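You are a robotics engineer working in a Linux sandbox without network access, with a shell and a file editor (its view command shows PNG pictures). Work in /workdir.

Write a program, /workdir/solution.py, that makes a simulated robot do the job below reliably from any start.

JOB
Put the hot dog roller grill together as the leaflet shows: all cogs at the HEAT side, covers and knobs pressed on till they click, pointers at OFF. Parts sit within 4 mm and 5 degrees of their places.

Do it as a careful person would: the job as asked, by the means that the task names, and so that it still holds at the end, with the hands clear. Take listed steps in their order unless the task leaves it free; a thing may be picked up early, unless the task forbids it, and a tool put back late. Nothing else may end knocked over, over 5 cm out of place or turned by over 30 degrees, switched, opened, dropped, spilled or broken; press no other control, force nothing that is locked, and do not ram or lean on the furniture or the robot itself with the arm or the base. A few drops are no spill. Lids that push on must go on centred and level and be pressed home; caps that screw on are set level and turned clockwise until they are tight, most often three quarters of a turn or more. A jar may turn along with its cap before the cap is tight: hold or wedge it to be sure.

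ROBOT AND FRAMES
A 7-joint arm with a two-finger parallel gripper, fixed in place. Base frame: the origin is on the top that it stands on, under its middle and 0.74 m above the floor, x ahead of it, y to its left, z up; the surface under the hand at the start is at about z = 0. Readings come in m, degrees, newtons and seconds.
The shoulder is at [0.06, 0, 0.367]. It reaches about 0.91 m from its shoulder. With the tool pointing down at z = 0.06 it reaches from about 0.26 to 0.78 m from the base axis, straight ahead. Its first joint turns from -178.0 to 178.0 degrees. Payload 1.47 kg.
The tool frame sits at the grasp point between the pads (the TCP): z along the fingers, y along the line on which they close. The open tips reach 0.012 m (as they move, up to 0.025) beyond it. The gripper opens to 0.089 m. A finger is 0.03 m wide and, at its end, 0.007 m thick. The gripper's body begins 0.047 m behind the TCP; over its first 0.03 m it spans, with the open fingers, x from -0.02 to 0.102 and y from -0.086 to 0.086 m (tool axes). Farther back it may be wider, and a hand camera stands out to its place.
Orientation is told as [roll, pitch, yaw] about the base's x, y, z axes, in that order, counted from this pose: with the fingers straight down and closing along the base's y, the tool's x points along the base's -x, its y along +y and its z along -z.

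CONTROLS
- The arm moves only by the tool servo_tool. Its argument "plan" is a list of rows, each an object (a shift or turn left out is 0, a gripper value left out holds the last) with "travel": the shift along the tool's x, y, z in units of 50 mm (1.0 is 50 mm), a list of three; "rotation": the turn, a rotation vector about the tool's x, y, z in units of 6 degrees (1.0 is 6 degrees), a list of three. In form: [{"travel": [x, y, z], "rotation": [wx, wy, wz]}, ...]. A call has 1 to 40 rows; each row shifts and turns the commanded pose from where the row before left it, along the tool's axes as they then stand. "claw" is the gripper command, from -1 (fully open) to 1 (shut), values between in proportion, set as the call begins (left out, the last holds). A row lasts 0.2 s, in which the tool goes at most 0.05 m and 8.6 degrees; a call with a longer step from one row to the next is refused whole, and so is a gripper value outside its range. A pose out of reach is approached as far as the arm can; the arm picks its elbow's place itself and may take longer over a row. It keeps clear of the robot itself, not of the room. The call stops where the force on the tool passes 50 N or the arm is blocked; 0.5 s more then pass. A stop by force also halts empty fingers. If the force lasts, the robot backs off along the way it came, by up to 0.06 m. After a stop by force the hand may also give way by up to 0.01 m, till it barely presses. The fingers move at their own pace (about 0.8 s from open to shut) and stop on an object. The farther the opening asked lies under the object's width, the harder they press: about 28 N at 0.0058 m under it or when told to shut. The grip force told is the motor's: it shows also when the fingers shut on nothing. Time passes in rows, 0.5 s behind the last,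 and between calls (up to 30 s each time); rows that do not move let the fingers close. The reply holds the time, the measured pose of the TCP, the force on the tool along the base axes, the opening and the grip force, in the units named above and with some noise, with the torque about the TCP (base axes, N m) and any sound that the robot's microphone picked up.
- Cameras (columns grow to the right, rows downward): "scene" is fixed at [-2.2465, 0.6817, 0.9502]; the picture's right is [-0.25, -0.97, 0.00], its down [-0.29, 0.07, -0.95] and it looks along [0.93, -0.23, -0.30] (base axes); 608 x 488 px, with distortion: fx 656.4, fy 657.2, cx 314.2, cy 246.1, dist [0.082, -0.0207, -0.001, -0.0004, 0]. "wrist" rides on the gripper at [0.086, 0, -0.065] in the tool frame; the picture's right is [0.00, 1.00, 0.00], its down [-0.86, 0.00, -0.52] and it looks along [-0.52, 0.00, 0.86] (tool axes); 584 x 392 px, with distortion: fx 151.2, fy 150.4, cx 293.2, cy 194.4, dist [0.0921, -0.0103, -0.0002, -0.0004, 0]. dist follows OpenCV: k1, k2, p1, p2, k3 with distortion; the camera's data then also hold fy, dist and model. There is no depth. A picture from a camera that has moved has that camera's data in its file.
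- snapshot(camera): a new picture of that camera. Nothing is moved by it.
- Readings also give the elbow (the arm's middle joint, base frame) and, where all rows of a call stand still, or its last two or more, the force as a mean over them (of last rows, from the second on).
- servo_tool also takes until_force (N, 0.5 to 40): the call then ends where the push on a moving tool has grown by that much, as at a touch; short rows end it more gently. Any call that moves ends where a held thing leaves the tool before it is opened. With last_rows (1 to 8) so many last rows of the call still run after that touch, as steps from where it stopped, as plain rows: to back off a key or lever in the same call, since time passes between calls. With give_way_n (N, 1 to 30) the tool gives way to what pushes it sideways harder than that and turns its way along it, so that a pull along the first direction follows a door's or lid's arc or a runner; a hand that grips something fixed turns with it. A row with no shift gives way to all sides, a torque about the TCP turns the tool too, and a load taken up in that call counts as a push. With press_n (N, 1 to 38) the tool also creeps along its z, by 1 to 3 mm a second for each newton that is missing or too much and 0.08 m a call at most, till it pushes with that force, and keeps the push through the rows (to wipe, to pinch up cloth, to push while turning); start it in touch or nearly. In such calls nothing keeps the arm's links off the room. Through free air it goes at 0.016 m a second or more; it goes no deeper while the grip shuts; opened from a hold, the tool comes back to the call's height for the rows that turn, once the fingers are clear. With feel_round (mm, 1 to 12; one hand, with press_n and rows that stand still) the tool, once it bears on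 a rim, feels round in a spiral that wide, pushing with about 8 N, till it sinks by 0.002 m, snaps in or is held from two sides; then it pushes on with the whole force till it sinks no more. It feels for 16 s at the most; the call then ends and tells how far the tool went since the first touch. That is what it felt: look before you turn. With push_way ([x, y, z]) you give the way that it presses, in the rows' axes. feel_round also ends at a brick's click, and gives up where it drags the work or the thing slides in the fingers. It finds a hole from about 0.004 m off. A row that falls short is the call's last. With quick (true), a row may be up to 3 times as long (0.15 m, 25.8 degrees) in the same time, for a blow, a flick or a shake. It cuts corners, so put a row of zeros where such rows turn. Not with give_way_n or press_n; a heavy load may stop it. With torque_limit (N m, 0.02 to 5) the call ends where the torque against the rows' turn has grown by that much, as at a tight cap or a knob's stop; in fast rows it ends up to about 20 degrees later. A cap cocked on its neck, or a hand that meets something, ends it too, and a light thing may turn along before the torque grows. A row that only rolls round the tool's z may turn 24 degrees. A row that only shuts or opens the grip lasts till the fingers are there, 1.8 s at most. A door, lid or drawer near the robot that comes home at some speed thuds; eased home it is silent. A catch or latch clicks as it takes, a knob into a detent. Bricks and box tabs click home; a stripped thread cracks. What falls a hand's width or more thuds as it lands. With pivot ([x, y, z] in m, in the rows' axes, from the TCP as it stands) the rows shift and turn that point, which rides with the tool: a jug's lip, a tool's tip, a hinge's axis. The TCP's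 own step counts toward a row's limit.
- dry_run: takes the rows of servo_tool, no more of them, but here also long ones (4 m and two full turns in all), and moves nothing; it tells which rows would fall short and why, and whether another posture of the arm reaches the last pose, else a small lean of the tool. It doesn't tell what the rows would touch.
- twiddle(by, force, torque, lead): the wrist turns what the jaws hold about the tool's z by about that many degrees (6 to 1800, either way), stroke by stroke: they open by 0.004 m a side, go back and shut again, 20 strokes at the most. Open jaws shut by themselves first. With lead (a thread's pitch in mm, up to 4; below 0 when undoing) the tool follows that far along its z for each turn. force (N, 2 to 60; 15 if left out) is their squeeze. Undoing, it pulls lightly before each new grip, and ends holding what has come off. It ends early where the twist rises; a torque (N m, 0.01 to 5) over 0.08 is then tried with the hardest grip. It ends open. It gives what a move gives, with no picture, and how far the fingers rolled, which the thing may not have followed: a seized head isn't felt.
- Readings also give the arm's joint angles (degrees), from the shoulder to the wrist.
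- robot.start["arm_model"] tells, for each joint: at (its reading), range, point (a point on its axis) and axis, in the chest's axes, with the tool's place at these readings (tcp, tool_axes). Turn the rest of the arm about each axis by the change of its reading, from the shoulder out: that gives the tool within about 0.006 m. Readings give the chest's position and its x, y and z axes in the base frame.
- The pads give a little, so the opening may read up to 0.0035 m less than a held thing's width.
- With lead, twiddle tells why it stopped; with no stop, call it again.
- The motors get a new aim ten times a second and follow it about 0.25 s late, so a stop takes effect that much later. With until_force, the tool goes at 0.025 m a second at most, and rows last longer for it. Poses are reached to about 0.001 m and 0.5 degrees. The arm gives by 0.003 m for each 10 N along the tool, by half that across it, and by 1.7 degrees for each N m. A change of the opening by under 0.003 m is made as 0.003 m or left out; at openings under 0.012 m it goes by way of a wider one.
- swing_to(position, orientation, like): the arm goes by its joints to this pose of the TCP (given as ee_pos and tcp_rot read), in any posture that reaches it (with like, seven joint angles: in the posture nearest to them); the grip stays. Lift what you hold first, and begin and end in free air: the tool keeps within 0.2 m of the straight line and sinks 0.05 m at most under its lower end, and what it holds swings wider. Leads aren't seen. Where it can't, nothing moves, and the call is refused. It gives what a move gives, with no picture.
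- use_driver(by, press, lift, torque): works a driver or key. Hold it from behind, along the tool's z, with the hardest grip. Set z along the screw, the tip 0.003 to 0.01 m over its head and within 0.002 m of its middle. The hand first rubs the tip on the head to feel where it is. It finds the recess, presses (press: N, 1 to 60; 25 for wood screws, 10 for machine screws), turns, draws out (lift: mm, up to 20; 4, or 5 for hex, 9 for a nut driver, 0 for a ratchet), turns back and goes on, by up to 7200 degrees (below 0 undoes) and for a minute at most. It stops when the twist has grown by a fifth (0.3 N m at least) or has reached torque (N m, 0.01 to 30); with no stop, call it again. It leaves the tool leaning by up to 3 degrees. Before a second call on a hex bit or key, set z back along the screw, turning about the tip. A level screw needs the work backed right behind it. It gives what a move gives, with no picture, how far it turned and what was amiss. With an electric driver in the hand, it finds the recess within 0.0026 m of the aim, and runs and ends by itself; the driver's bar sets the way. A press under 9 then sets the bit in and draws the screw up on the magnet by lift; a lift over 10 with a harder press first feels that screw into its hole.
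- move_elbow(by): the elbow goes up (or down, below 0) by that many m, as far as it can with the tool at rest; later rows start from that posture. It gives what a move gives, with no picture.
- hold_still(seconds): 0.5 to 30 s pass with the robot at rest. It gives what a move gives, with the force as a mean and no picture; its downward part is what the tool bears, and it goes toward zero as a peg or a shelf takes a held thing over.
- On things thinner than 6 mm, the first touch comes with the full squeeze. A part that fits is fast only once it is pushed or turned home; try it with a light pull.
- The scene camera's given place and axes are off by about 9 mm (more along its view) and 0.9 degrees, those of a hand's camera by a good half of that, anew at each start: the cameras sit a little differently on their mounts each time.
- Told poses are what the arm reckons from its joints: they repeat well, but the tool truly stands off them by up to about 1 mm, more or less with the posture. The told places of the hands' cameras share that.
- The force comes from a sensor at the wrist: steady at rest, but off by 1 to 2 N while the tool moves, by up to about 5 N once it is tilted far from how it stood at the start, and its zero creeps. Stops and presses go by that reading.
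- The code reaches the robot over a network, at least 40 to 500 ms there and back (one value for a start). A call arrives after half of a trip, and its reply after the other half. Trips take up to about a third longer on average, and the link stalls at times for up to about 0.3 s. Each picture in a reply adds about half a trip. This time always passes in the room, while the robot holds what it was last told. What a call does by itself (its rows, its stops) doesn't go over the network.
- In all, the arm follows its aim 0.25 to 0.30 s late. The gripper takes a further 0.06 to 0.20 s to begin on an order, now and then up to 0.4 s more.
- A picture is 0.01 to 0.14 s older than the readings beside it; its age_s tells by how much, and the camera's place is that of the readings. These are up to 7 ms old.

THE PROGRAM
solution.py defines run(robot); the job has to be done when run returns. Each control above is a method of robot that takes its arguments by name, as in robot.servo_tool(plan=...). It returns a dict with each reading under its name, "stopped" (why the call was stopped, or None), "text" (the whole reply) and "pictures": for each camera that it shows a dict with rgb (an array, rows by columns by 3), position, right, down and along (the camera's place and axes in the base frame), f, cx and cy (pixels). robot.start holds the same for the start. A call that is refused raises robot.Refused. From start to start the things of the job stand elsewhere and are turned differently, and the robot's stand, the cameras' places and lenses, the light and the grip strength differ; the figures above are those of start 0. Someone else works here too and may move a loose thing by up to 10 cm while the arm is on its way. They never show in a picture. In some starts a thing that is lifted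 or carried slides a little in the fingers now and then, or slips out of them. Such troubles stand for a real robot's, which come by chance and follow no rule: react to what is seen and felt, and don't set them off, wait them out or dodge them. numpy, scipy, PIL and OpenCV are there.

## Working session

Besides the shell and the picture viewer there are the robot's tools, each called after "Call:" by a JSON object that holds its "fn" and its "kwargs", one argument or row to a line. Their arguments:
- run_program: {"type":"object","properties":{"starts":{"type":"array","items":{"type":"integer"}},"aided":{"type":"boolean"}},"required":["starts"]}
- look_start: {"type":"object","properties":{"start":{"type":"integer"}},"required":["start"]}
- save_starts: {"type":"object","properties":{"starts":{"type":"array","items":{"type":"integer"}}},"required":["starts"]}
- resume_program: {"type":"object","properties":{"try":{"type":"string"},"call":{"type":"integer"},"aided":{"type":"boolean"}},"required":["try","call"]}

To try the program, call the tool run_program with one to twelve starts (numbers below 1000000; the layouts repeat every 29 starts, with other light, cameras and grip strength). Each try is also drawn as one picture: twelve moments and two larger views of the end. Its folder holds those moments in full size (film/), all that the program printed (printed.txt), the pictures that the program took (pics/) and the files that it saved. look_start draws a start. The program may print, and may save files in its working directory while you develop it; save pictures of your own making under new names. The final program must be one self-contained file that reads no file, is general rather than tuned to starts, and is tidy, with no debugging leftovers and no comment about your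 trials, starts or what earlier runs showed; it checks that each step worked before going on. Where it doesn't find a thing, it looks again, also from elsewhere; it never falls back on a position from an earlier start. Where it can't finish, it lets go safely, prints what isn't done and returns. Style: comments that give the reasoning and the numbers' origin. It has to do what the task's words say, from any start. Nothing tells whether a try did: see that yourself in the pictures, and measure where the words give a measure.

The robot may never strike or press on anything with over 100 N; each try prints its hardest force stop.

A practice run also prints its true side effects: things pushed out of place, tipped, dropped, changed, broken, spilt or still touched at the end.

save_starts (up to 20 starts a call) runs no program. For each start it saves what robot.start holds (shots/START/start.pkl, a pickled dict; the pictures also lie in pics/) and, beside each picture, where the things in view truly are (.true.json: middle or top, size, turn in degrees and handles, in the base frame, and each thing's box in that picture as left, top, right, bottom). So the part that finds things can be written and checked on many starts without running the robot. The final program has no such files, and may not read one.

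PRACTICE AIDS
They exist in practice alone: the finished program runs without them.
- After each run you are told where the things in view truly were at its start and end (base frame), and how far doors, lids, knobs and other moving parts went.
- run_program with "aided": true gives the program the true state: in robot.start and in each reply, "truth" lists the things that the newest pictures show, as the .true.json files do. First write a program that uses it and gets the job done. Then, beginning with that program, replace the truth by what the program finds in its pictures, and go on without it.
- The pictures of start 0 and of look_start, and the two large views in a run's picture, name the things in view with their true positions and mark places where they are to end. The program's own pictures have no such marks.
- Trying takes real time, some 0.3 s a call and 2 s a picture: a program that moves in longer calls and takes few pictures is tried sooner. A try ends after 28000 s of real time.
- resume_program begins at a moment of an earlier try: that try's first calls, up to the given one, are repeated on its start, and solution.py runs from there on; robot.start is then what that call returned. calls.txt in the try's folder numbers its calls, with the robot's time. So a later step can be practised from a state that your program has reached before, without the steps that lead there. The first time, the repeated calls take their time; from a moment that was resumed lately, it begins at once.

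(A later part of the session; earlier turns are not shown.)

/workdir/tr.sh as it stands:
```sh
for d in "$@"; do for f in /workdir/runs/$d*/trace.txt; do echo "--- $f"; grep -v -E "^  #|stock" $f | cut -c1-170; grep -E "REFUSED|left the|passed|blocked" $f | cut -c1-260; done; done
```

```bash
cd /workdir && for s in 33 36; do echo "#### $s"; sh tr.sh 018_start$s | cut -c1-220; done
```

```text
#### 33
--- /workdir/runs/018_start33/trace.txt
first 0.9655172413793104
grill [0.2833 0.1124] -95.2 0.95 [-4.7  6.2 10.8] [-0.06 -0.55  0.29]
== drip pan [0.   0.03]
  refind [1.8 0.  0. ] 0.4 1.0 TRUE[0.2 -1.9 0.0] yaw-0.6 tilt0
  plan True [0.25 -28.64 0.03 33.80 0.00 0.00] [0.21 33.73 0.08 -51.06 0.00 0.00]
  refind [-0.1  0.   0. ] -0.0 0.97 TRUE[0.3 -2.0 0.0] yaw-0.6 tilt0
  grip [-0.2  0.   0. ] [-0. -0.  0.] 0.81 TRUE[2.1 -0.2 0.6] yaw-0.5 tilt1
  draw out [-15. -48.   0.]
  route [(0.27, -39.17, 0.16, 23.27), (0.25, -9.99, 0.16, -6.45), (0.25, -9.99, 0.17, -6.45), (0.21, 33.77, 0.17, -51.01)]
  grip [ 3.7  0.  -0. ] [ 0.  0. -0.] 0.4 TRUE[-1.7 0.0 0.8] yaw-0.5 tilt1
  check grill [ 0.  -0.2  0. ] -0.13 1.0
  local grill [0.  0.2 0.6] -0.08 1.0
  touch at [ 0.3  0.  -0.5] 0.3 [-2.0, -2.4, 7.4] [0.37, 0.15, 0.03]
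  RESULT drip pan False [-0.3 -0.5 -0.2] -0.0 0.87 TRUE[-1.4 0.7 -0.0] yaw-0.8 tilt0
== roller [0.0004 0.102 ]
  refind [-0.3 -1.6  0. ] -1.4 0.63 TRUE[-1.0 1.6 0.0] yaw1.1 tilt3
  plan True [0.40 58.82 0.04 82.90 0.00 0.00] [0.35 19.99 0.10 -64.80 0.00 0.00]
  refind [0.3 0.1 0. ] 0.5 0.56 TRUE[-1.3 1.5 0.0] yaw0.6 tilt3
  grip [-1.5  0.  -0. ] [-0. -0. -0.] 1 TRUE[2.4 -0.8 0.0] yaw0.6 tilt2
  route [(0.4, 58.86, 0.09, 82.47), (0.39, 51.13, 0.09, 53.06), (0.39, 51.13, 0.15, 53.06), (0.35, 20.21, 0.15, -64.57)]
  grip [0.3 0.  0. ] [0. 0. 0.] 1 TRUE[2.0 0.6 0.8] yaw-0.5 tilt4
  check grill [ 0.  -0.3  0. ] 0.06 0.94
  local grill [0.2 0.6 0.7] 0.02 0.94
  touch at [-0.5  0.1 -0.3] 0.2 [0.2, -0.5, 1.3] [-0.26, 0.02, 0.03]
  RESULT roller False [ 0.7 -0.2  1.9] -0.6 0.2 TRUE[-2.3 1.0 0.0] yaw0.2 tilt11
== roller [0.0004 0.066 ]
  refind [-0.3  2.8  0. ] 0.4 0.66 TRUE[-0.4 -0.1 0.0] yaw-0.1 tilt3
  plan True [0.59 64.52 0.04 -92.58 0.00 0.00] [0.31 22.78 0.10 -62.01 0.00 0.00]
  refind [-0.   0.1  0. ] -0.1 0.56 TRUE[-0.4 -0.2 0.0] yaw0.0 tilt3
  grip [-1.4  0.   0. ] [0. 0. 0.] 1 TRUE[1.9 0.3 0.8] yaw0.2 tilt3
  route [(0.59, 64.52, 0.09, -92.46), (0.5, 44.71, 0.09, -72.94), (0.5, 44.71, 0.15, -72.94), (0.45, 33.38, 0.15, -61.78), (0.32, 23.0, 0.15, -61.78)]
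  grip [0.3 0.  0. ] [-0.  0. -0.] 1 TRUE[1.5 -0.1 0.3] yaw0.1 tilt3
  check grill [ 0. -0.  0.] 0.01 0.99
  local grill [0.2 0.8 0.7] 0.01 0.98
  touch at [ 0.1  0.  -0.3] 0.1 [-1.2, -0.7, 1.6] [0.18, 0.01, 0.0]
  RESULT roller False [-1.  -0.8  1.9] -0.5 0.22 TRUE[-1.0 -0.1 0.0] yaw0.2 tilt4
== roller [0.0004 0.03  ]
  refind [1.2 1.2 0. ] 0.6 0.61 TRUE[-0.8 -1.3 -1.0] yaw-1.3 tilt3
  plan True [0.45 63.73 0.04 -94.60 0.00 0.00] [0.28 26.19 0.10 -58.59 0.00 0.00]
  refind [0.1 0.2 0. ] -0.2 0.57 TRUE[-0.9 -1.5 -1.0] yaw-1.1 tilt3
  grip [-1.2  0.   0. ] [ 0.  0. -0.] 1 TRUE[1.3 0.4 0.4] yaw-0.8 tilt4
  route [(0.45, 63.71, 0.09, -94.37), (0.37, 63.71, 0.09, -94.37), (0.37, 63.71, 0.15, -94.37), (0.35, 63.71, 0.15, -94.37), (0.28, 26.4, 0.15, -58.39)]
  grip [ 0.3  0.  -0. ] [0. 0. 0.] 1 TRUE[1.8 -0.0 0.4] yaw0.2 tilt4
  check grill [0.1 0.2 0. ] 0.1 0.99
  local grill [0.3 0.6 0.6] 0.07 0.99
  touch at [ 0.2 -0.  -0.2] 0.2 [0.4, 0.2, 0.2] [0.22, 0.03, 0.0]
  RESULT roller False [-0.7 -0.5  2.9] -0.6 0.29 TRUE[-0.8 0.8 0.0] yaw0.2 tilt11
== roller [ 0.0004 -0.006 ]
  refind [-0.4  4.2  0. ] -0.3 0.45 TRUE[-0.5 -2.0 -1.0] yaw-0.4 tilt4
  plan True [0.50 64.05 0.04 -93.32 0.00 0.00] [0.25 30.43 0.10 -54.35 0.00 0.00]
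  refind [-0.1  0.   0. ] 0.0 0.48 TRUE[-0.3 -2.0 -1.0] yaw-0.4 tilt4
  grip [-1.6  0.   0. ] [-0. -0.  0.] 1 TRUE[1.7 0.1 1.0] yaw-0.5 tilt4
  route [(0.5, 64.07, 0.09, -93.31), (0.41, 58.86, 0.09, -93.31), (0.41, 58.86, 0.15, -93.31), (0.35, 55.73, 0.15, -93.31), (0.25, 30.73, 0.15, -54.06)]
  grip [0.3 0.  0. ] [-0.  0. -0.] 1 TRUE[2.2 0.5 -0.1] yaw0.1 tilt4
  check grill [0.3 0.3 0. ] 0.08 0.99
  local grill [0.4 0.5 0.4] 0.06 0.97
  touch at [-0.3  0.3 -0.2] 0.1 [0.0, -0.5, 1.0] [-0.3, 0.06, 0.02]
  RESULT roller False [-1.4 -0.   1.6] -0.6 0.25 TRUE[-1.6 1.6 0.0] yaw0.2 tilt11
== roller [ 0.0004 -0.042 ]
  refind [ 0.1 -5.2  0. ] 0.5 0.53 TRUE[-0.6 -0.7 -1.0] yaw-0.6 tilt4
  plan True [0.55 61.06 0.04 83.43 0.00 0.00] [0.23 35.78 0.10 -49.01 0.00 0.00]
  refind [ 0.2 -0.5  0. ] 0.0 0.51 TRUE[-0.8 -0.2 -1.0] yaw-0.6 tilt4
  grip [-1.4 -0.   0. ] [-0.  0.  0.] 1 TRUE[1.5 -0.8 0.8] yaw-0.5 tilt4
  route [(0.55, 61.09, 0.09, 83.46), (0.45, 61.09, 0.09, 83.46), (0.39, 53.93, 0.09, 45.69), (0.39, 53.93, 0.16, 45.69), (0.23, 36.04, 0.16, -48.74)]
  grip [ 0.2 -0.   0. ] [-0.  0.  0.] 1 TRUE[1.8 -0.0 0.3] yaw0.3 tilt4
  check grill [0.4 0.3 0. ] 0.06 0.99
  local grill [0.5 0.5 0.5] 0.04 0.98
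  touch at [-0.3  0.3 -0.4] 0.1 [-0.3, -0.3, -0.5] [0.1, 0.01, 0.05]
  RESULT roller False [-0.6 -1.2  1.2] -0.6 0.27 TRUE[-1.2 0.5 0.0] yaw0.2 tilt11
== bearing cover [-0.12  0.03]
  refind [ 0.8 -0.1  0. ] -0.0 0.98 TRUE[-1.0 -0.4 0.0] yaw-0.4 tilt0
  plan True [0.53 -25.69 0.03 39.94 0.00 0.00] [0.36 39.35 0.13 44.56 0.00 0.00]
  refind [ 0.4 -0.2  0. ] -0.0 0.97 TRUE[-1.4 -0.2 0.0] yaw-0.4 tilt0
  grip [-0.7 -0.2 -0.1] [-0.   0.4  0.2] 0.88 TRUE[1.6 0.4 -0.1] yaw-0.4 tilt0
  route [(0.53, -25.65, 0.09, 39.99), (0.39, -25.65, 0.09, 39.99), (0.39, -25.65, 0.15, 39.99), (0.35, -25.65, 0.15, 39.99), (0.36, 39.23, 0.15, 44.29)]
  grip [ 0.4  0.4 -1. ] [-0.  -0.4 -0. ] 0.71 TRUE[1.3 0.0 0.9] yaw0.1 tilt0
  check grill [1.5 0.  0. ] 0.08 0.99
  local grill [0.6 0.  0.3] 0.05 0.99
  touch at [-0.2  0.2  1.7] 0.2 [-0.3, 0.1, 0.5] [0.0, 0.04, 0.01]
  RESULT bearing cover True [-0.6  0.   0.2] 0.2 0.72 TRUE[0.9 -0.1 -0.0] yaw0.2 tilt0
== bearing cover [0.12 0.03]
  refind [ 0.4 -0.2  0. ] -0.1 0.97 TRUE[-1.4 -0.4 0.0] yaw0.2 tilt0
  plan True [0.38 -33.54 0.03 55.64 0.00 0.00] [0.26 -2.48 0.13 2.74 0.00 0.00]
  refind [ 0.1 -0.   0. ] -0.0 0.92 TRUE[-1.5 -0.4 0.0] yaw0.2 tilt0
  grip [0.1 0.2 0.3] [-0.   0.5  0.1] 0.89 TRUE[1.4 -0.7 -0.9] yaw0.2 tilt0
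  route [(0.38, -33.52, 0.09, 55.7), (0.25, -25.75, 0.09, 2.72), (0.25, -22.83, 0.09, 2.72), (0.25, -22.83, 0.15, 2.72), (0.26, -2.43, 0.15, 2.72)]
  grip [ 0.6 -0.   1. ] [ 0.   1.  -0.1] 0.43 TRUE[1.3 0.0 -2.1] yaw0.3 tilt0
  check grill [-0.  -0.2  0. ] 0.04 1.0
  local grill [ 0.  -0.2 -0. ] 0.03 1.0
  touch at [ 0.2  0.5 -0.1] 0.7 [-0.3, 0.0, 0.5] [0.04, 0.0, 0.0]
  RESULT bearing cover True [-0.1  0.2  0.2] -0.2 0.59 TRUE[0.8 -0.1 -0.0] yaw0.2 tilt0
== control knob [-0.085 -0.108]
  refind [-0.9  0.8  0. ] 0.6 0.99 TRUE[1.1 -0.5 0.0] yaw-0.1 tilt0
    pointing [[-0.06, 0.99]]
  plan True [0.48 -54.09 0.03 -47.18 0.00 0.00] [0.24 59.17 0.08 44.39 0.00 0.00]
  refind [0.2 0.  0. ] -2.1 0.98 TRUE[0.9 -0.5 0.0] yaw2.0 tilt0
    pointing [[2.26, 0.98], [2.12, 0.99]]
  grip [ 0.3  0.1 -0.6] [-0.  0. -0.] 0.85 TRUE[0.3 0.2 1.1] yaw-0.0 tilt0
  route [(0.48, -54.08, 0.08, -47.29), (0.25, -25.75, 0.08, -47.29), (0.25, -25.75, 0.08, -47.29), (0.25, -25.75, 0.16, -47.29), (0.24, 59.24, 0.16, 44.46)]
  grip [ 0.1  0.  -0.2] [ 0.  0. -0.] 0.71 TRUE[1.1 -0.7 0.1] yaw0.1 tilt0
  check grill [1.3 0.2 0. ] 0.1 0.98
  local grill [0.2 0.4 0.5] 0.09 1.0
  touch at [-0.1 -0.4  0. ] 0.2 [-0.5, 0.2, -2.3] [0.08, 0.05, -0.04]
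  RESULT control knob False [-0.2 -0.   0.9] 0.3 0.82 TRUE[0.5 0.2 -0.4] yaw1.2 tilt0
== control knob [ 0.085 -0.108]
TROUBLE control knob: no control knob is to be seen
TROUBLE control knob: no control knob is to be seen
TROUBLE control knob: no control knob is to be seen
  refind [-0.1  0.6  0. ] -4.4 1.0 TRUE[1.1 -0.7 0.0] yaw0.5 tilt0
    pointing [[1.02, 1.0]]
  plan True [0.37 -64.11 0.03 -42.60 -11.04 -10.15] [0.12 17.92 0.08 23.13 -13.79 5.89]
  refind [-0.1 -0.   0. ] -2.2 0.97 TRUE[1.2 -0.7 0.0] yaw1.7 tilt0
    pointing [[1.14, 0.99], [2.16, 1.0]]
  grip [-0.   0.3 -0.8] [ 0.  0. -0.] 0.87 TRUE[0.5 0.4 0.0] yaw0.2 tilt0
  route [(0.37, -64.12, 0.09, -42.11), (0.25, -64.12, 0.09, -42.11), (0.2, -31.83, 0.09, -16.42), (0.2, -31.83, 0.16, -16.42), (0.12, 18.06, 0.16, 23.28)]
  grip [0.5 0.1 2. ] [ 0. -0.  0.] 0.49 TRUE[-0.2 -0.8 0.5] yaw-8.6 tilt3
  check grill [ 0.  -0.5  0. ] -0.22 0.57
  local grill [ 0.  -0.4  0.1] -0.02 0.57
  touch at [0.1 1.1 1.7] 0.2 [1.0, -0.6, 1.2] [0.11, 0.01, -0.02]
  RESULT control knob False [ 1.2 -0.3  1.3] -3.5 0.68 TRUE[1.0 -0.5 -0.4] yaw-9.8 tilt0
cpu 84.175660002
#### 36
--- /workdir/runs/018_start36/trace.txt
first 0.9464882943143813
grill [ 0.2941 -0.2558] -90.2 0.95 [-0.7 -1.  -2.8] [ 0.57  0.35 -0.71]
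== drip pan [0.   0.03]
  refind [-0.2 -0.2  0. ] 0.0 0.99 TRUE[0.7 -0.4 0.0] yaw0.1 tilt0
  plan True [0.56 -91.03 0.03 2.03 0.00 0.00] [0.32 -54.02 0.08 36.21 0.00 0.00]
  refind [0.  0.3 0. ] 0.0 0.97 TRUE[0.7 -0.6 -0.0] yaw0.0 tilt0
  grip [-0.2  0.   0. ] [ 0. -0.  0.] 0.86 TRUE[1.0 -0.6 1.1] yaw-0.0 tilt1
  route [(0.56, -91.03, 0.11, 2.02), (0.5, -82.49, 0.11, 9.9), (0.5, -82.49, 0.18, 9.9), (0.32, -54.04, 0.18, 36.18)]
  grip [ 0.9 -0.   0. ] [-0.  0. -0.] 0.75 TRUE[-0.3 0.4 1.1] yaw0.1 tilt1
  check grill [ 0.1 -0.2  0. ] -0.03 0.98
  local grill [ 0.1 -0.2  0.1] -0.02 0.96
  touch at [ 0.2  0.  -0.3] 0.1 [-0.1, 0.2, -0.3] [-0.06, 0.02, 0.01]
  RESULT drip pan False [ 0.4 -1.  -0.1] -0.0 0.99 TRUE[0.1 -0.1 0.0] yaw0.2 tilt0
== roller [0.0004 0.102 ]
  refind [ 2.  -1.7  0. ] 0.2 0.69 TRUE[-0.7 0.2 0.0] yaw-0.2 tilt3
  plan True [0.23 42.91 0.04 13.73 0.00 0.00] [0.43 -39.05 0.10 51.18 0.00 0.00]
  refind [-0.2 -0.4 -0. ] 0.1 0.61 TRUE[-0.5 0.6 0.0] yaw-0.2 tilt3
  grip [0.5 0.  0. ] [ 0.  0. -0.] 0.63 TRUE[-0.8 -0.5 0.2] yaw0.0 tilt2
  draw out [44. 24.  0.]
  route [(0.28, 40.38, 0.15, 11.14), (0.35, 0.69, 0.15, 11.14), (0.38, -13.48, 0.15, 25.46), (0.38, -13.48, 0.15, 25.46), (0.43, -39.0, 0.15, 51.23)]
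  grip [ 0.2 -0.   0. ] [0. 0. 0.] 1 TRUE[-1.0 -0.1 0.9] yaw0.2 tilt2
  check grill [ 0.1 -0.4  0. ] -0.01 0.93
  local grill [ 0.  -0.2  0.2] -0.02 0.93
  touch at [0.1 0.6 0.3] 0.1 [-0.1, 0.2, 0.2] [-0.16, 0.0, -0.01]
  RESULT roller False [0.  1.9 2. ] 0.3 0.56 TRUE[-0.6 0.9 0.0] yaw0.2 tilt11
== roller [0.0004 0.066 ]
  refind [-0.4  3.   0. ] 0.5 0.67 TRUE[-0.3 0.7 0.0] yaw0.1 tilt3
  plan True [0.22 30.87 0.04 1.99 0.00 0.00] [0.38 -38.70 0.10 -128.47 0.00 0.00]
  refind [-0.1 -0.2  0. ] -0.1 0.58 TRUE[-0.2 0.9 0.0] yaw0.2 tilt3
  grip [-0.1 -0.   0. ] [ 0.  0. -0.] 1 TRUE[0.8 -0.3 0.5] yaw0.1 tilt0
  draw out [18. 10.  0.]
  route [(0.24, 30.74, 0.15, 1.95), (0.35, -38.69, 0.15, -128.46), (0.38, -38.69, 0.15, -128.46), (0.38, -38.69, 0.15, -128.46)]
  grip [-0. -0.  0.] [ 0. -0. -0.] 1 TRUE[1.0 0.5 -0.2] yaw0.3 tilt0
  check grill [ 0.1 -0.4  0. ] -0.03 0.98
  local grill [0.3 0.4 0.7] -0.04 1.0
  touch at [ 0.1  0.4 -0.3] 0.2 [-0.4, 0.5, 0.5] [-0.23, 0.02, -0.03]
  RESULT roller False [-0.7  0.8  2.8] 0.2 0.31 TRUE[-0.4 -0.1 0.0] yaw0.2 tilt11
== roller [0.0004 0.03  ]
  refind [ 1.7 -1.2  0. ] -0.2 0.72 TRUE[-0.1 0.2 0.0] yaw-0.2 tilt3
  plan True [0.22 19.15 0.04 -10.07 0.00 0.00] [0.38 -45.89 0.10 44.34 0.00 0.00]
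  refind [-0.3 -0.3  0. ] 0.0 0.66 TRUE[0.2 0.6 0.0] yaw-0.3 tilt3
  grip [ 0.7 -0.  -0. ] [ 0.  0. -0.] 0.74 TRUE[-0.7 -0.3 0.2] yaw-0.4 tilt3
  route [(0.22, 19.05, 0.15, -10.2), (0.25, -29.6, 0.15, 44.42), (0.38, -45.81, 0.15, 44.42), (0.38, -45.81, 0.15, 44.42)]
  grip [-0.1  0.   0. ] [ 0. -0.  0.] 1 TRUE[-1.3 0.0 1.4] yaw0.2 tilt7
  check grill [ 0.1 -0.2  0. ] 0.03 0.99
  local grill [-0.   0.1  0.4] 0.03 1.0
  touch at [ 0.5 -0.2  0.3] 0.1 [-0.1, -0.3, 1.0] [0.28, 0.03, 0.03]
  RESULT roller False [0.3 0.6 1.3] 0.3 0.39 TRUE[-0.3 -0.1 0.0] yaw0.2 tilt11
== roller [ 0.0004 -0.006 ]
  refind [ 0.7 -1.3 -0. ] -0.3 0.75 TRUE[0.1 0.5 0.0] yaw-0.2 tilt3
  plan True [0.24 7.82 0.04 -21.37 0.00 0.00] [0.36 -50.05 0.10 40.18 0.00 0.00]
  refind [-0.2 -0.2 -0. ] 0.1 0.73 TRUE[0.3 0.7 0.0] yaw-0.2 tilt3
  grip [ 0.8 -0.  -0. ] [-0. -0. -0.] 0.77 TRUE[-0.4 0.2 0.7] yaw-0.1 tilt3
  route [(0.24, 7.77, 0.09, -21.47), (0.24, -12.44, 0.09, 7.34), (0.24, -12.44, 0.16, 7.34), (0.25, -35.53, 0.16, 40.27), (0.35, -49.96, 0.16, 40.27)]
  grip [-0.1 -0.   0. ] [-0.  0. -0.] 1 TRUE[-0.7 -0.1 0.2] yaw0.1 tilt3
  check grill [-0.  -0.3  0. ] 0.02 1.0
  local grill [-0.1 -0.1  0.2] 0.03 1.0
  touch at [0.4 0.4 0.5] 0.2 [0.0, 0.4, 0.7] [0.2, 0.04, 0.02]
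  RESULT roller False [0.5 1.1 2. ] 0.1 0.42 TRUE[-0.1 1.0 0.0] yaw0.2 tilt11
== roller [ 0.0004 -0.042 ]
  refind [-1.   0.1  0. ] -0.3 0.65 TRUE[-0.5 1.3 0.0] yaw1.0 tilt2
  plan True [0.26 -1.68 0.04 -29.70 0.00 0.00] [0.31 -51.32 0.10 -141.10 0.00 0.00]
  refind [-0. -0.  0.] 0.0 0.56 TRUE[-0.4 1.3 0.0] yaw0.9 tilt2
  grip [-0. -0.  0.] [0. 0. 0.] 1 TRUE[0.3 -0.1 0.6] yaw0.1 tilt2
  route [(0.26, -1.67, 0.09, -29.73), (0.25, -9.12, 0.09, -29.73), (0.25, -9.12, 0.16, -29.73), (0.25, -14.08, 0.16, -29.73), (0.31, -51.32, 0.16, -141.1)]
  grip [0. 0. 0.] [ 0. -0.  0.] 1 TRUE[-0.1 -0.1 0.8] yaw0.5 tilt2
  check grill [-0.1  0.6  0. ] 0.03 1.0
  local grill [-0.   0.6  0.1] 0.03 1.0
  touch at [0.2 0.2 0.2] 0.2 [-0.2, -0.2, -0.4] [-0.02, 0.0, 0.02]
  RESULT roller False [-0.8 -0.9  2.5] -0.7 0.44 TRUE[-0.0 -0.0 0.0] yaw0.2 tilt11
== bearing cover [-0.12  0.03]
  refind [0.  0.5 0. ] 0.0 0.98 TRUE[-0.2 -1.0 0.0] yaw-0.2 tilt0
  plan True [0.64 -65.24 0.03 21.54 0.00 0.00] [0.31 -26.02 0.13 -25.79 0.00 0.00]
  refind [ 0. -0.  0.] -0.0 0.95 TRUE[-0.3 -1.0 0.0] yaw-0.2 tilt0
  grip [-0.5  0.5  0.5] [-0.   0.2  0.1] 0.94 TRUE[0.4 -1.2 -1.0] yaw-0.1 tilt0
  route [(0.64, -65.23, 0.09, 21.59), (0.65, -55.4, 0.09, -25.71), (0.61, -51.92, 0.09, -25.71), (0.61, -51.92, 0.15, -25.71), (0.31, -25.88, 0.15, -25.71)]
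  grip [ 0.1 -0.2 -1.1] [ 0.  -0.3 -0. ] 0.59 TRUE[0.2 -1.0 -0.0] yaw0.2 tilt1
  check grill [1. 0. 0.] -0.12 1.0
  local grill [ 0.5 -0.   0.2] -0.01 1.0
  touch at [0.6 0.5 1.8] 0.1 [-0.3, 0.5, 1.1] [-0.01, 0.01, -0.02]
  RESULT bearing cover True [ 0.2 -0.2  0.9] -0.0 0.6 TRUE[0.5 -0.1 0.0] yaw0.2 tilt0
== bearing cover [0.12 0.03]
  refind [-0.4  0.3  0. ] -0.0 0.96 TRUE[0.1 -0.5 0.0] yaw0.5 tilt0
  plan False [0.78 -51.38 0.04 79.07 23.56 4.55] [0.64 -55.74 0.04 34.26 13.51 19.84]
  refind [-0.   0.2  0. ] 0.0 0.98 TRUE[0.2 -0.7 0.0] yaw0.4 tilt0
TROUBLE bearing cover: the fingers missed the bearing cover
TROUBLE bearing cover: no bearing cover is to be seen
  refind [-0.6 -0.7  0. ] -0.1 0.97 TRUE[0.1 -0.7 0.0] yaw0.3 tilt0
  plan False [0.79 -50.79 0.04 82.71 25.86 -10.91] [0.65 -54.03 0.04 129.18 9.90 -26.26]
  refind [-0.   0.2  0. ] 0.1 0.98 TRUE[0.1 -0.9 0.0] yaw0.2 tilt0
TROUBLE bearing cover: the fingers missed the bearing cover
TROUBLE bearing cover: no bearing cover is to be seen
  refind [-0.7 -0.5  0. ] -0.4 0.99 TRUE[0.4 -0.4 0.0] yaw0.0 tilt0
  plan False [0.80 -47.15 0.04 85.88 23.94 1.72] [0.62 -54.47 0.04 -54.47 -19.53 13.95]
  refind [-0.1  0.2  0. ] 0.1 0.99 TRUE[0.5 -0.6 0.0] yaw-0.1 tilt0
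TROUBLE bearing cover: the fingers missed the bearing cover
TROUBLE bearing cover: no bearing cover is to be seen
Not done: the bearing cover and all that comes after it.
cpu 87.671256731
```

```bash
cd /workdir && cat tr.sh; grep -n -A14 "touch at \[-0.1 -0.6  0.7\]" runs/018_start30/trace.txt | cut -c1-260; grep -n -B6 -A8 "touch at \[0.2 0.7 1.6\]" runs/018_start35/trace.txt | cut -c1-260;  grep -n -B3 -A6 "touch at \[-0.1 -0.4  0. \]\|touch at \[0.1 1.1 1.7\]" runs/018_start33/trace.txt | cut -c1-260; grep -n -B5 "fingers missed" runs/018_start36/trace.txt | cut -c1-260
```

```text
for d in "$@"; do for f in /workdir/runs/$d*/trace.txt; do echo "--- $f"; grep -v -E "^  #|stock" $f | cut -c1-170; grep -E "REFUSED|left the|passed|blocked" $f | cut -c1-260; done; done
423:  touch at [-0.1 -0.6  0.7] 0.2 [-1.4, -0.3, 0.5] [0.02, -0.04, 0.0]
424-  #299 servo plan=18 until=30 t463 [321.8 -335.6 131.9] [0.2 -0.4 -176.2] F[-1.9 1.8 5.6] M[-0.01 0.02 -0.04] g30.0 q[-52 13 0 138 -1 29 -55] stopped in row 14: TOUCH 
425-  #300 servo plan=1 claw=0.1 t464 [321.9 -335.9 130.8] [0.1 -0.5 -176.2] F[-0.4 -0.2 -0.2] M[0.03 -0.06 0.00] g40.0 q[-52 13 0 138 -1 29 -55]  
426-  #301 servo plan=7 t466 [321.6 -335.2 176.2] [0.1 -0.5 -176.2] F[-0.5 -0.2 -0.5] M[0.03 -0.08 -0.01] g40.0 q[-52 6 -0 137 -1 37 -55]  
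427-  #302 snap
428-  RESULT bearing cover False [-1.  -0.4  0.9] 0.0 0.71 TRUE[-1.0 -1.1 1.0] yaw0.2 tilt0
429-== control knob [-0.085 -0.108]
430-  #303 swing  t471 [313.2 -452.8 176.3] [-0.1 -2.3 126.5] F[-0.4 0.1 -0.5] M[-0.01 -0.05 0.01] g40.0 q[-59 22 -2 114 1 46 -8]  
431-  #304 swing  t473 [274.1 -572.8 175.7] [0.1 -4.5 69.5] F[-0.3 -0.4 -0.3] M[0.04 -0.05 -0.01] g40.0 q[-71 39 1 86 2 58 39]  
432-  #305 swing  t474 [202.8 -689.8 175.0] [0.2 -6.2 12.4] F[-0.4 -0.1 -0.5] M[0.02 -0.05 0.00] g40.0 q[-82 61 4 49 3 71 87]  
433-  #306 servo plan=4 t476 [203.2 -689.7 129.4] [0.2 -6.1 12.6] F[-0.4 -0.3 -0.4] M[0.03 -0.07 0.01] g40.0 q[-82 64 4 50 3 66 86]  
434-  #307 snap
435-  refind [ 2.8 -0.7  0. ] -0.6 1.0 TRUE[0.8 0.7 0.0] yaw-0.9 tilt0
436-    pointing [[-1.2, 1.0]]
437-  plan True [0.70 -78.52 0.03 90.77 0.08 6.00] [0.17 -54.67 0.08 -53.46 -3.57 -4.82]
455-  #321 snap
456-  grip [-0.1 -0.1 -0.7] [-0.  0.  0.] 0.33 TRUE[0.1 -0.4 0.4] yaw-0.5 tilt0
457-  check grill [ 0.  -0.1  0. ] 0.03 0.63
458-  local grill [ 0.  -0.1  0. ] 0.01 0.6
459-  #322 servo plan=3 t631 [171.2 98.4 101.1] [0.1 -12.0 -133.5] F[0.1 -0.5 -0.6] M[0.03 0.01 0.00] g30.4 q[71 -24 -44 181 -37 35 18]  
460-  #323 servo plan=15 until=6 give_=2 t634 [172.1 98.6 81.9] [0.2 -12.1 -133.6] F[0.6 -0.4 -0.6] M[0.02 0.06 -0.01] g30.1 q[76 -13 -47 180 -34 24 17] stopped in row 12: TOUCH 
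461:  touch at [0.2 0.7 1.6] 0.2 [0.6, -0.4, -0.6] [0.02, 0.06, -0.01]
462-  #324 servo plan=18 until=30 t637 [172.9 99.3 80.1] [0.1 -12.5 -133.3] F[0.3 0.4 2.9] M[0.01 0.04 -0.01] g30.4 q[77 -12 -47 180 -32 24 15] stopped in row 9: TOUCH 
463-  #325 servo plan=1 claw=0.1 t639 [172.6 99.1 80.1] [0.1 -12.5 -133.3] F[0.1 -0.2 -0.3] M[0.00 0.00 0.00] g39.6 q[77 -12 -47 180 -32 24 15]  
464-  #326 servo plan=7 t640 [171.8 98.4 91.1] [0.1 -12.0 -133.2] F[0.3 -0.4 -0.4] M[0.02 0.04 -0.01] g39.6 q[72 -19 -45 181 -36 29 17]  {'out of reach, approached as far as the arm can': "row 2 (row 2: the arm would meet the robot's body; short by 0.004 m and
465-  #327 move_ by=-0.08 t642 [172.5 98.8 91.3] [0.2 -11.9 -133.5] F[0.3 -0.4 0.0] M[0.02 0.02 -0.01] g39.6 q[98 -46 -86 176 -72 55 40]  
466-  #328 servo plan=6 t644 [172.1 98.5 125.0] [0.2 -12.3 -133.9] F[0.2 -0.3 -0.4] M[0.00 0.02 0.00] g39.6 q[89 -54 -71 177 -61 65 36]  
467-  #329 snap
468-  RESULT control knob False [-0.4 -1.6  0.8] -0.2 0.09 TRUE[0.7 0.1 1.6] yaw-0.5 tilt0
469-== control knob [ 0.085 -0.108]
390-  local grill [0.2 0.4 0.5] 0.09 1.0
391-  #276 servo plan=3 t487 [183.6 206.2 97.3] [0.0 0.2 -165.1] F[-0.1 -0.2 0.0] M[0.03 -0.02 -0.01] g30.8 q[57 -6 3 175 1 11 44]  
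392-  #277 servo plan=15 until=6 give_=2 t490 [182.8 206.5 77.5] [-0.1 0.2 -165.2] F[-0.5 0.2 -2.3] M[0.08 0.05 -0.04] g30.8 q[56 1 3 174 -2 4 46] stopped in row 12: TOUCH {'heard': 'snap'}
393:  touch at [-0.1 -0.4  0. ] 0.2 [-0.5, 0.2, -2.3] [0.08, 0.05, -0.04]
394-  #278 servo plan=18 until=30 t493 [183.4 206.7 74.9] [0.1 0.2 -165.5] F[-0.8 -1.8 4.8] M[0.07 0.11 0.02] g31.1 q[56 2 2 174 -4 4 48] stopped in row 13: TOUCH 
395-  #279 servo plan=1 claw=0.1 t495 [183.2 206.4 74.7] [0.1 0.2 -165.0] F[0.0 -0.3 0.2] M[0.05 0.00 0.00] g40.3 q[56 2 2 174 -4 4 47]  
396-  #280 servo plan=7 t497 [182.7 206.1 119.9] [0.1 0.2 -165.0] F[0.2 -0.1 0.2] M[0.03 0.02 -0.01] g40.3 q[57 -15 3 175 2 19 43]  
397-  #281 snap
398-  RESULT control knob False [-0.2 -0.   0.9] 0.3 0.82 TRUE[0.5 0.2 -0.4] yaw1.2 tilt0
399-== control knob [ 0.085 -0.108]
--
487-  local grill [ 0.  -0.4  0.1] -0.02 0.57
488-  #349 servo plan=3 t619 [174.6 36.9 103.7] [-0.2 -15.1 174.7] F[0.0 -0.4 0.0] M[0.09 0.00 -0.02] g29.7 q[56 -64 -86 180 -72 72 57]  
489-  #350 servo plan=15 until=6 give_=2 t622 [175.0 37.3 84.5] [-0.2 -15.1 174.7] F[1.0 -0.6 1.2] M[0.11 0.01 -0.02] g29.7 q[62 -60 -95 179 -79 66 60] stopped in row 12: TOUCH 
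490:  touch at [0.1 1.1 1.7] 0.2 [1.0, -0.6, 1.2] [0.11, 0.01, -0.02]
491-  #351 servo plan=18 until=30 t626 [176.3 37.3 78.5] [0.1 -15.3 175.1] F[0.3 -0.8 1.5] M[0.09 -0.05 -0.01] g30.5 q[66 -58 -98 178 -81 65 61] stopped in row 14: TOUCH 
492-  #352 servo plan=1 claw=0.1 t627 [175.0 37.5 78.5] [-0.1 -14.9 174.7] F[0.4 -0.6 0.2] M[0.11 0.05 -0.03] g39.5 q[64 -58 -98 179 -81 65 61]  {'heard': 'snap'}
493-  #353 servo plan=7 t629 [175.3 37.3 123.6] [-0.1 -14.9 174.7] F[0.1 -0.6 0.2] M[0.10 0.02 -0.04] g39.5 q[53 -68 -77 181 -64 76 55]  
494-  #354 snap
495-  RESULT control knob False [ 1.2 -0.3  1.3] -3.5 0.68 TRUE[1.0 -0.5 -0.4] yaw-9.8 tilt0
496-  #355 servo plan=4 t631 [174.5 38.0 175.3] [0.0 -14.9 174.6] F[0.0 -0.7 0.2] M[0.13 -0.01 -0.04] g39.5 q[52 -80 -60 179 -48 88 55]  
322-  refind [-0.   0.2  0. ] 0.0 0.98 TRUE[0.2 -0.7 0.0] yaw0.4 tilt0
323-  #227 servo plan=3 t393 [546.0 -608.1 66.2] [-24.2 0.0 49.7] F[-0.4 -0.5 -1.5] M[0.01 -0.13 0.04] g44.0 q[-54 71 4 58 4 28 73]  
324-  #228 servo plan=8 until=5 t395 [546.1 -608.5 36.9] [-24.2 0.0 49.7] F[-0.7 -0.3 -1.5] M[-0.02 -0.16 0.03] g44.0 q[-54 75 4 54 5 27 73]  
325-  #229 servo plan=1 claw=1.0 t397 [546.4 -608.8 38.3] [-24.4 0.0 49.7] F[0.0 -0.7 0.6] M[-0.06 -0.15 0.02] g0.0 q[-54 75 4 54 5 27 73]  
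326-  #230 servo plan=1 claw=0.01 t398 [545.5 -608.0 35.5] [-24.0 0.1 49.7] F[-0.3 -0.6 -1.4] M[0.03 -0.10 0.03] g43.5 q[-54 76 3 54 5 27 73]  
327:TROUBLE bearing cover: the fingers missed the bearing cover
--
385-  refind [-0.   0.2  0. ] 0.1 0.98 TRUE[0.1 -0.9 0.0] yaw0.2 tilt0
386-  #274 servo plan=3 t475 [557.2 -609.5 69.7] [-24.7 13.6 43.6] F[0.2 -0.8 -1.9] M[-0.03 -0.01 0.01] g44.0 q[-42 73 -13 56 -3 27 92]  
387-  #275 servo plan=8 until=5 t478 [556.7 -609.3 40.2] [-24.7 13.6 43.6] F[0.3 -0.9 -1.7] M[0.00 0.01 0.00] g44.0 q[-42 77 -13 52 -2 26 93]  
388-  #276 servo plan=1 claw=1.0 t479 [557.0 -609.5 40.5] [-24.8 13.6 43.6] F[-0.6 -0.6 -0.3] M[0.02 -0.07 0.04] g0.0 q[-42 77 -13 52 -2 26 93]  
389-  #277 servo plan=1 claw=0.01 t481 [556.7 -609.3 39.7] [-24.7 13.6 43.6] F[-0.2 -0.5 -2.0] M[-0.06 -0.07 0.03] g44.3 q[-42 77 -13 52 -2 26 93]  
390:TROUBLE bearing cover: the fingers missed the bearing cover
--
447-  refind [-0.1  0.2  0. ] 0.1 0.99 TRUE[0.5 -0.6 0.0] yaw-0.1 tilt0
448-  #322 servo plan=3 t560 [602.5 -584.8 66.3] [-24.0 0.0 47.1] F[-0.6 -0.9 -1.9] M[0.05 -0.18 0.06] g43.5 q[-47 78 -2 45 6 34 82]  
449-  #323 servo plan=8 until=5 t562 [602.9 -584.7 37.0] [-24.0 0.0 47.1] F[-0.2 -0.6 -1.7] M[0.01 -0.11 0.03] g43.5 q[-47 83 -2 39 6 34 82]  
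450-  #324 servo plan=1 claw=1.0 t564 [603.1 -584.9 38.6] [-24.1 0.1 47.1] F[-0.3 -0.8 0.6] M[-0.01 -0.13 0.04] g0.0 q[-47 83 -2 39 6 34 82]  
451-  #325 servo plan=1 claw=0.01 t565 [602.4 -584.5 36.0] [-23.9 -0.1 47.1] F[-0.2 -0.6 -2.1] M[0.01 -0.13 0.03] g43.5 q[-47 84 -2 39 6 34 82]  
452:TROUBLE bearing cover: the fingers missed the bearing cover
```

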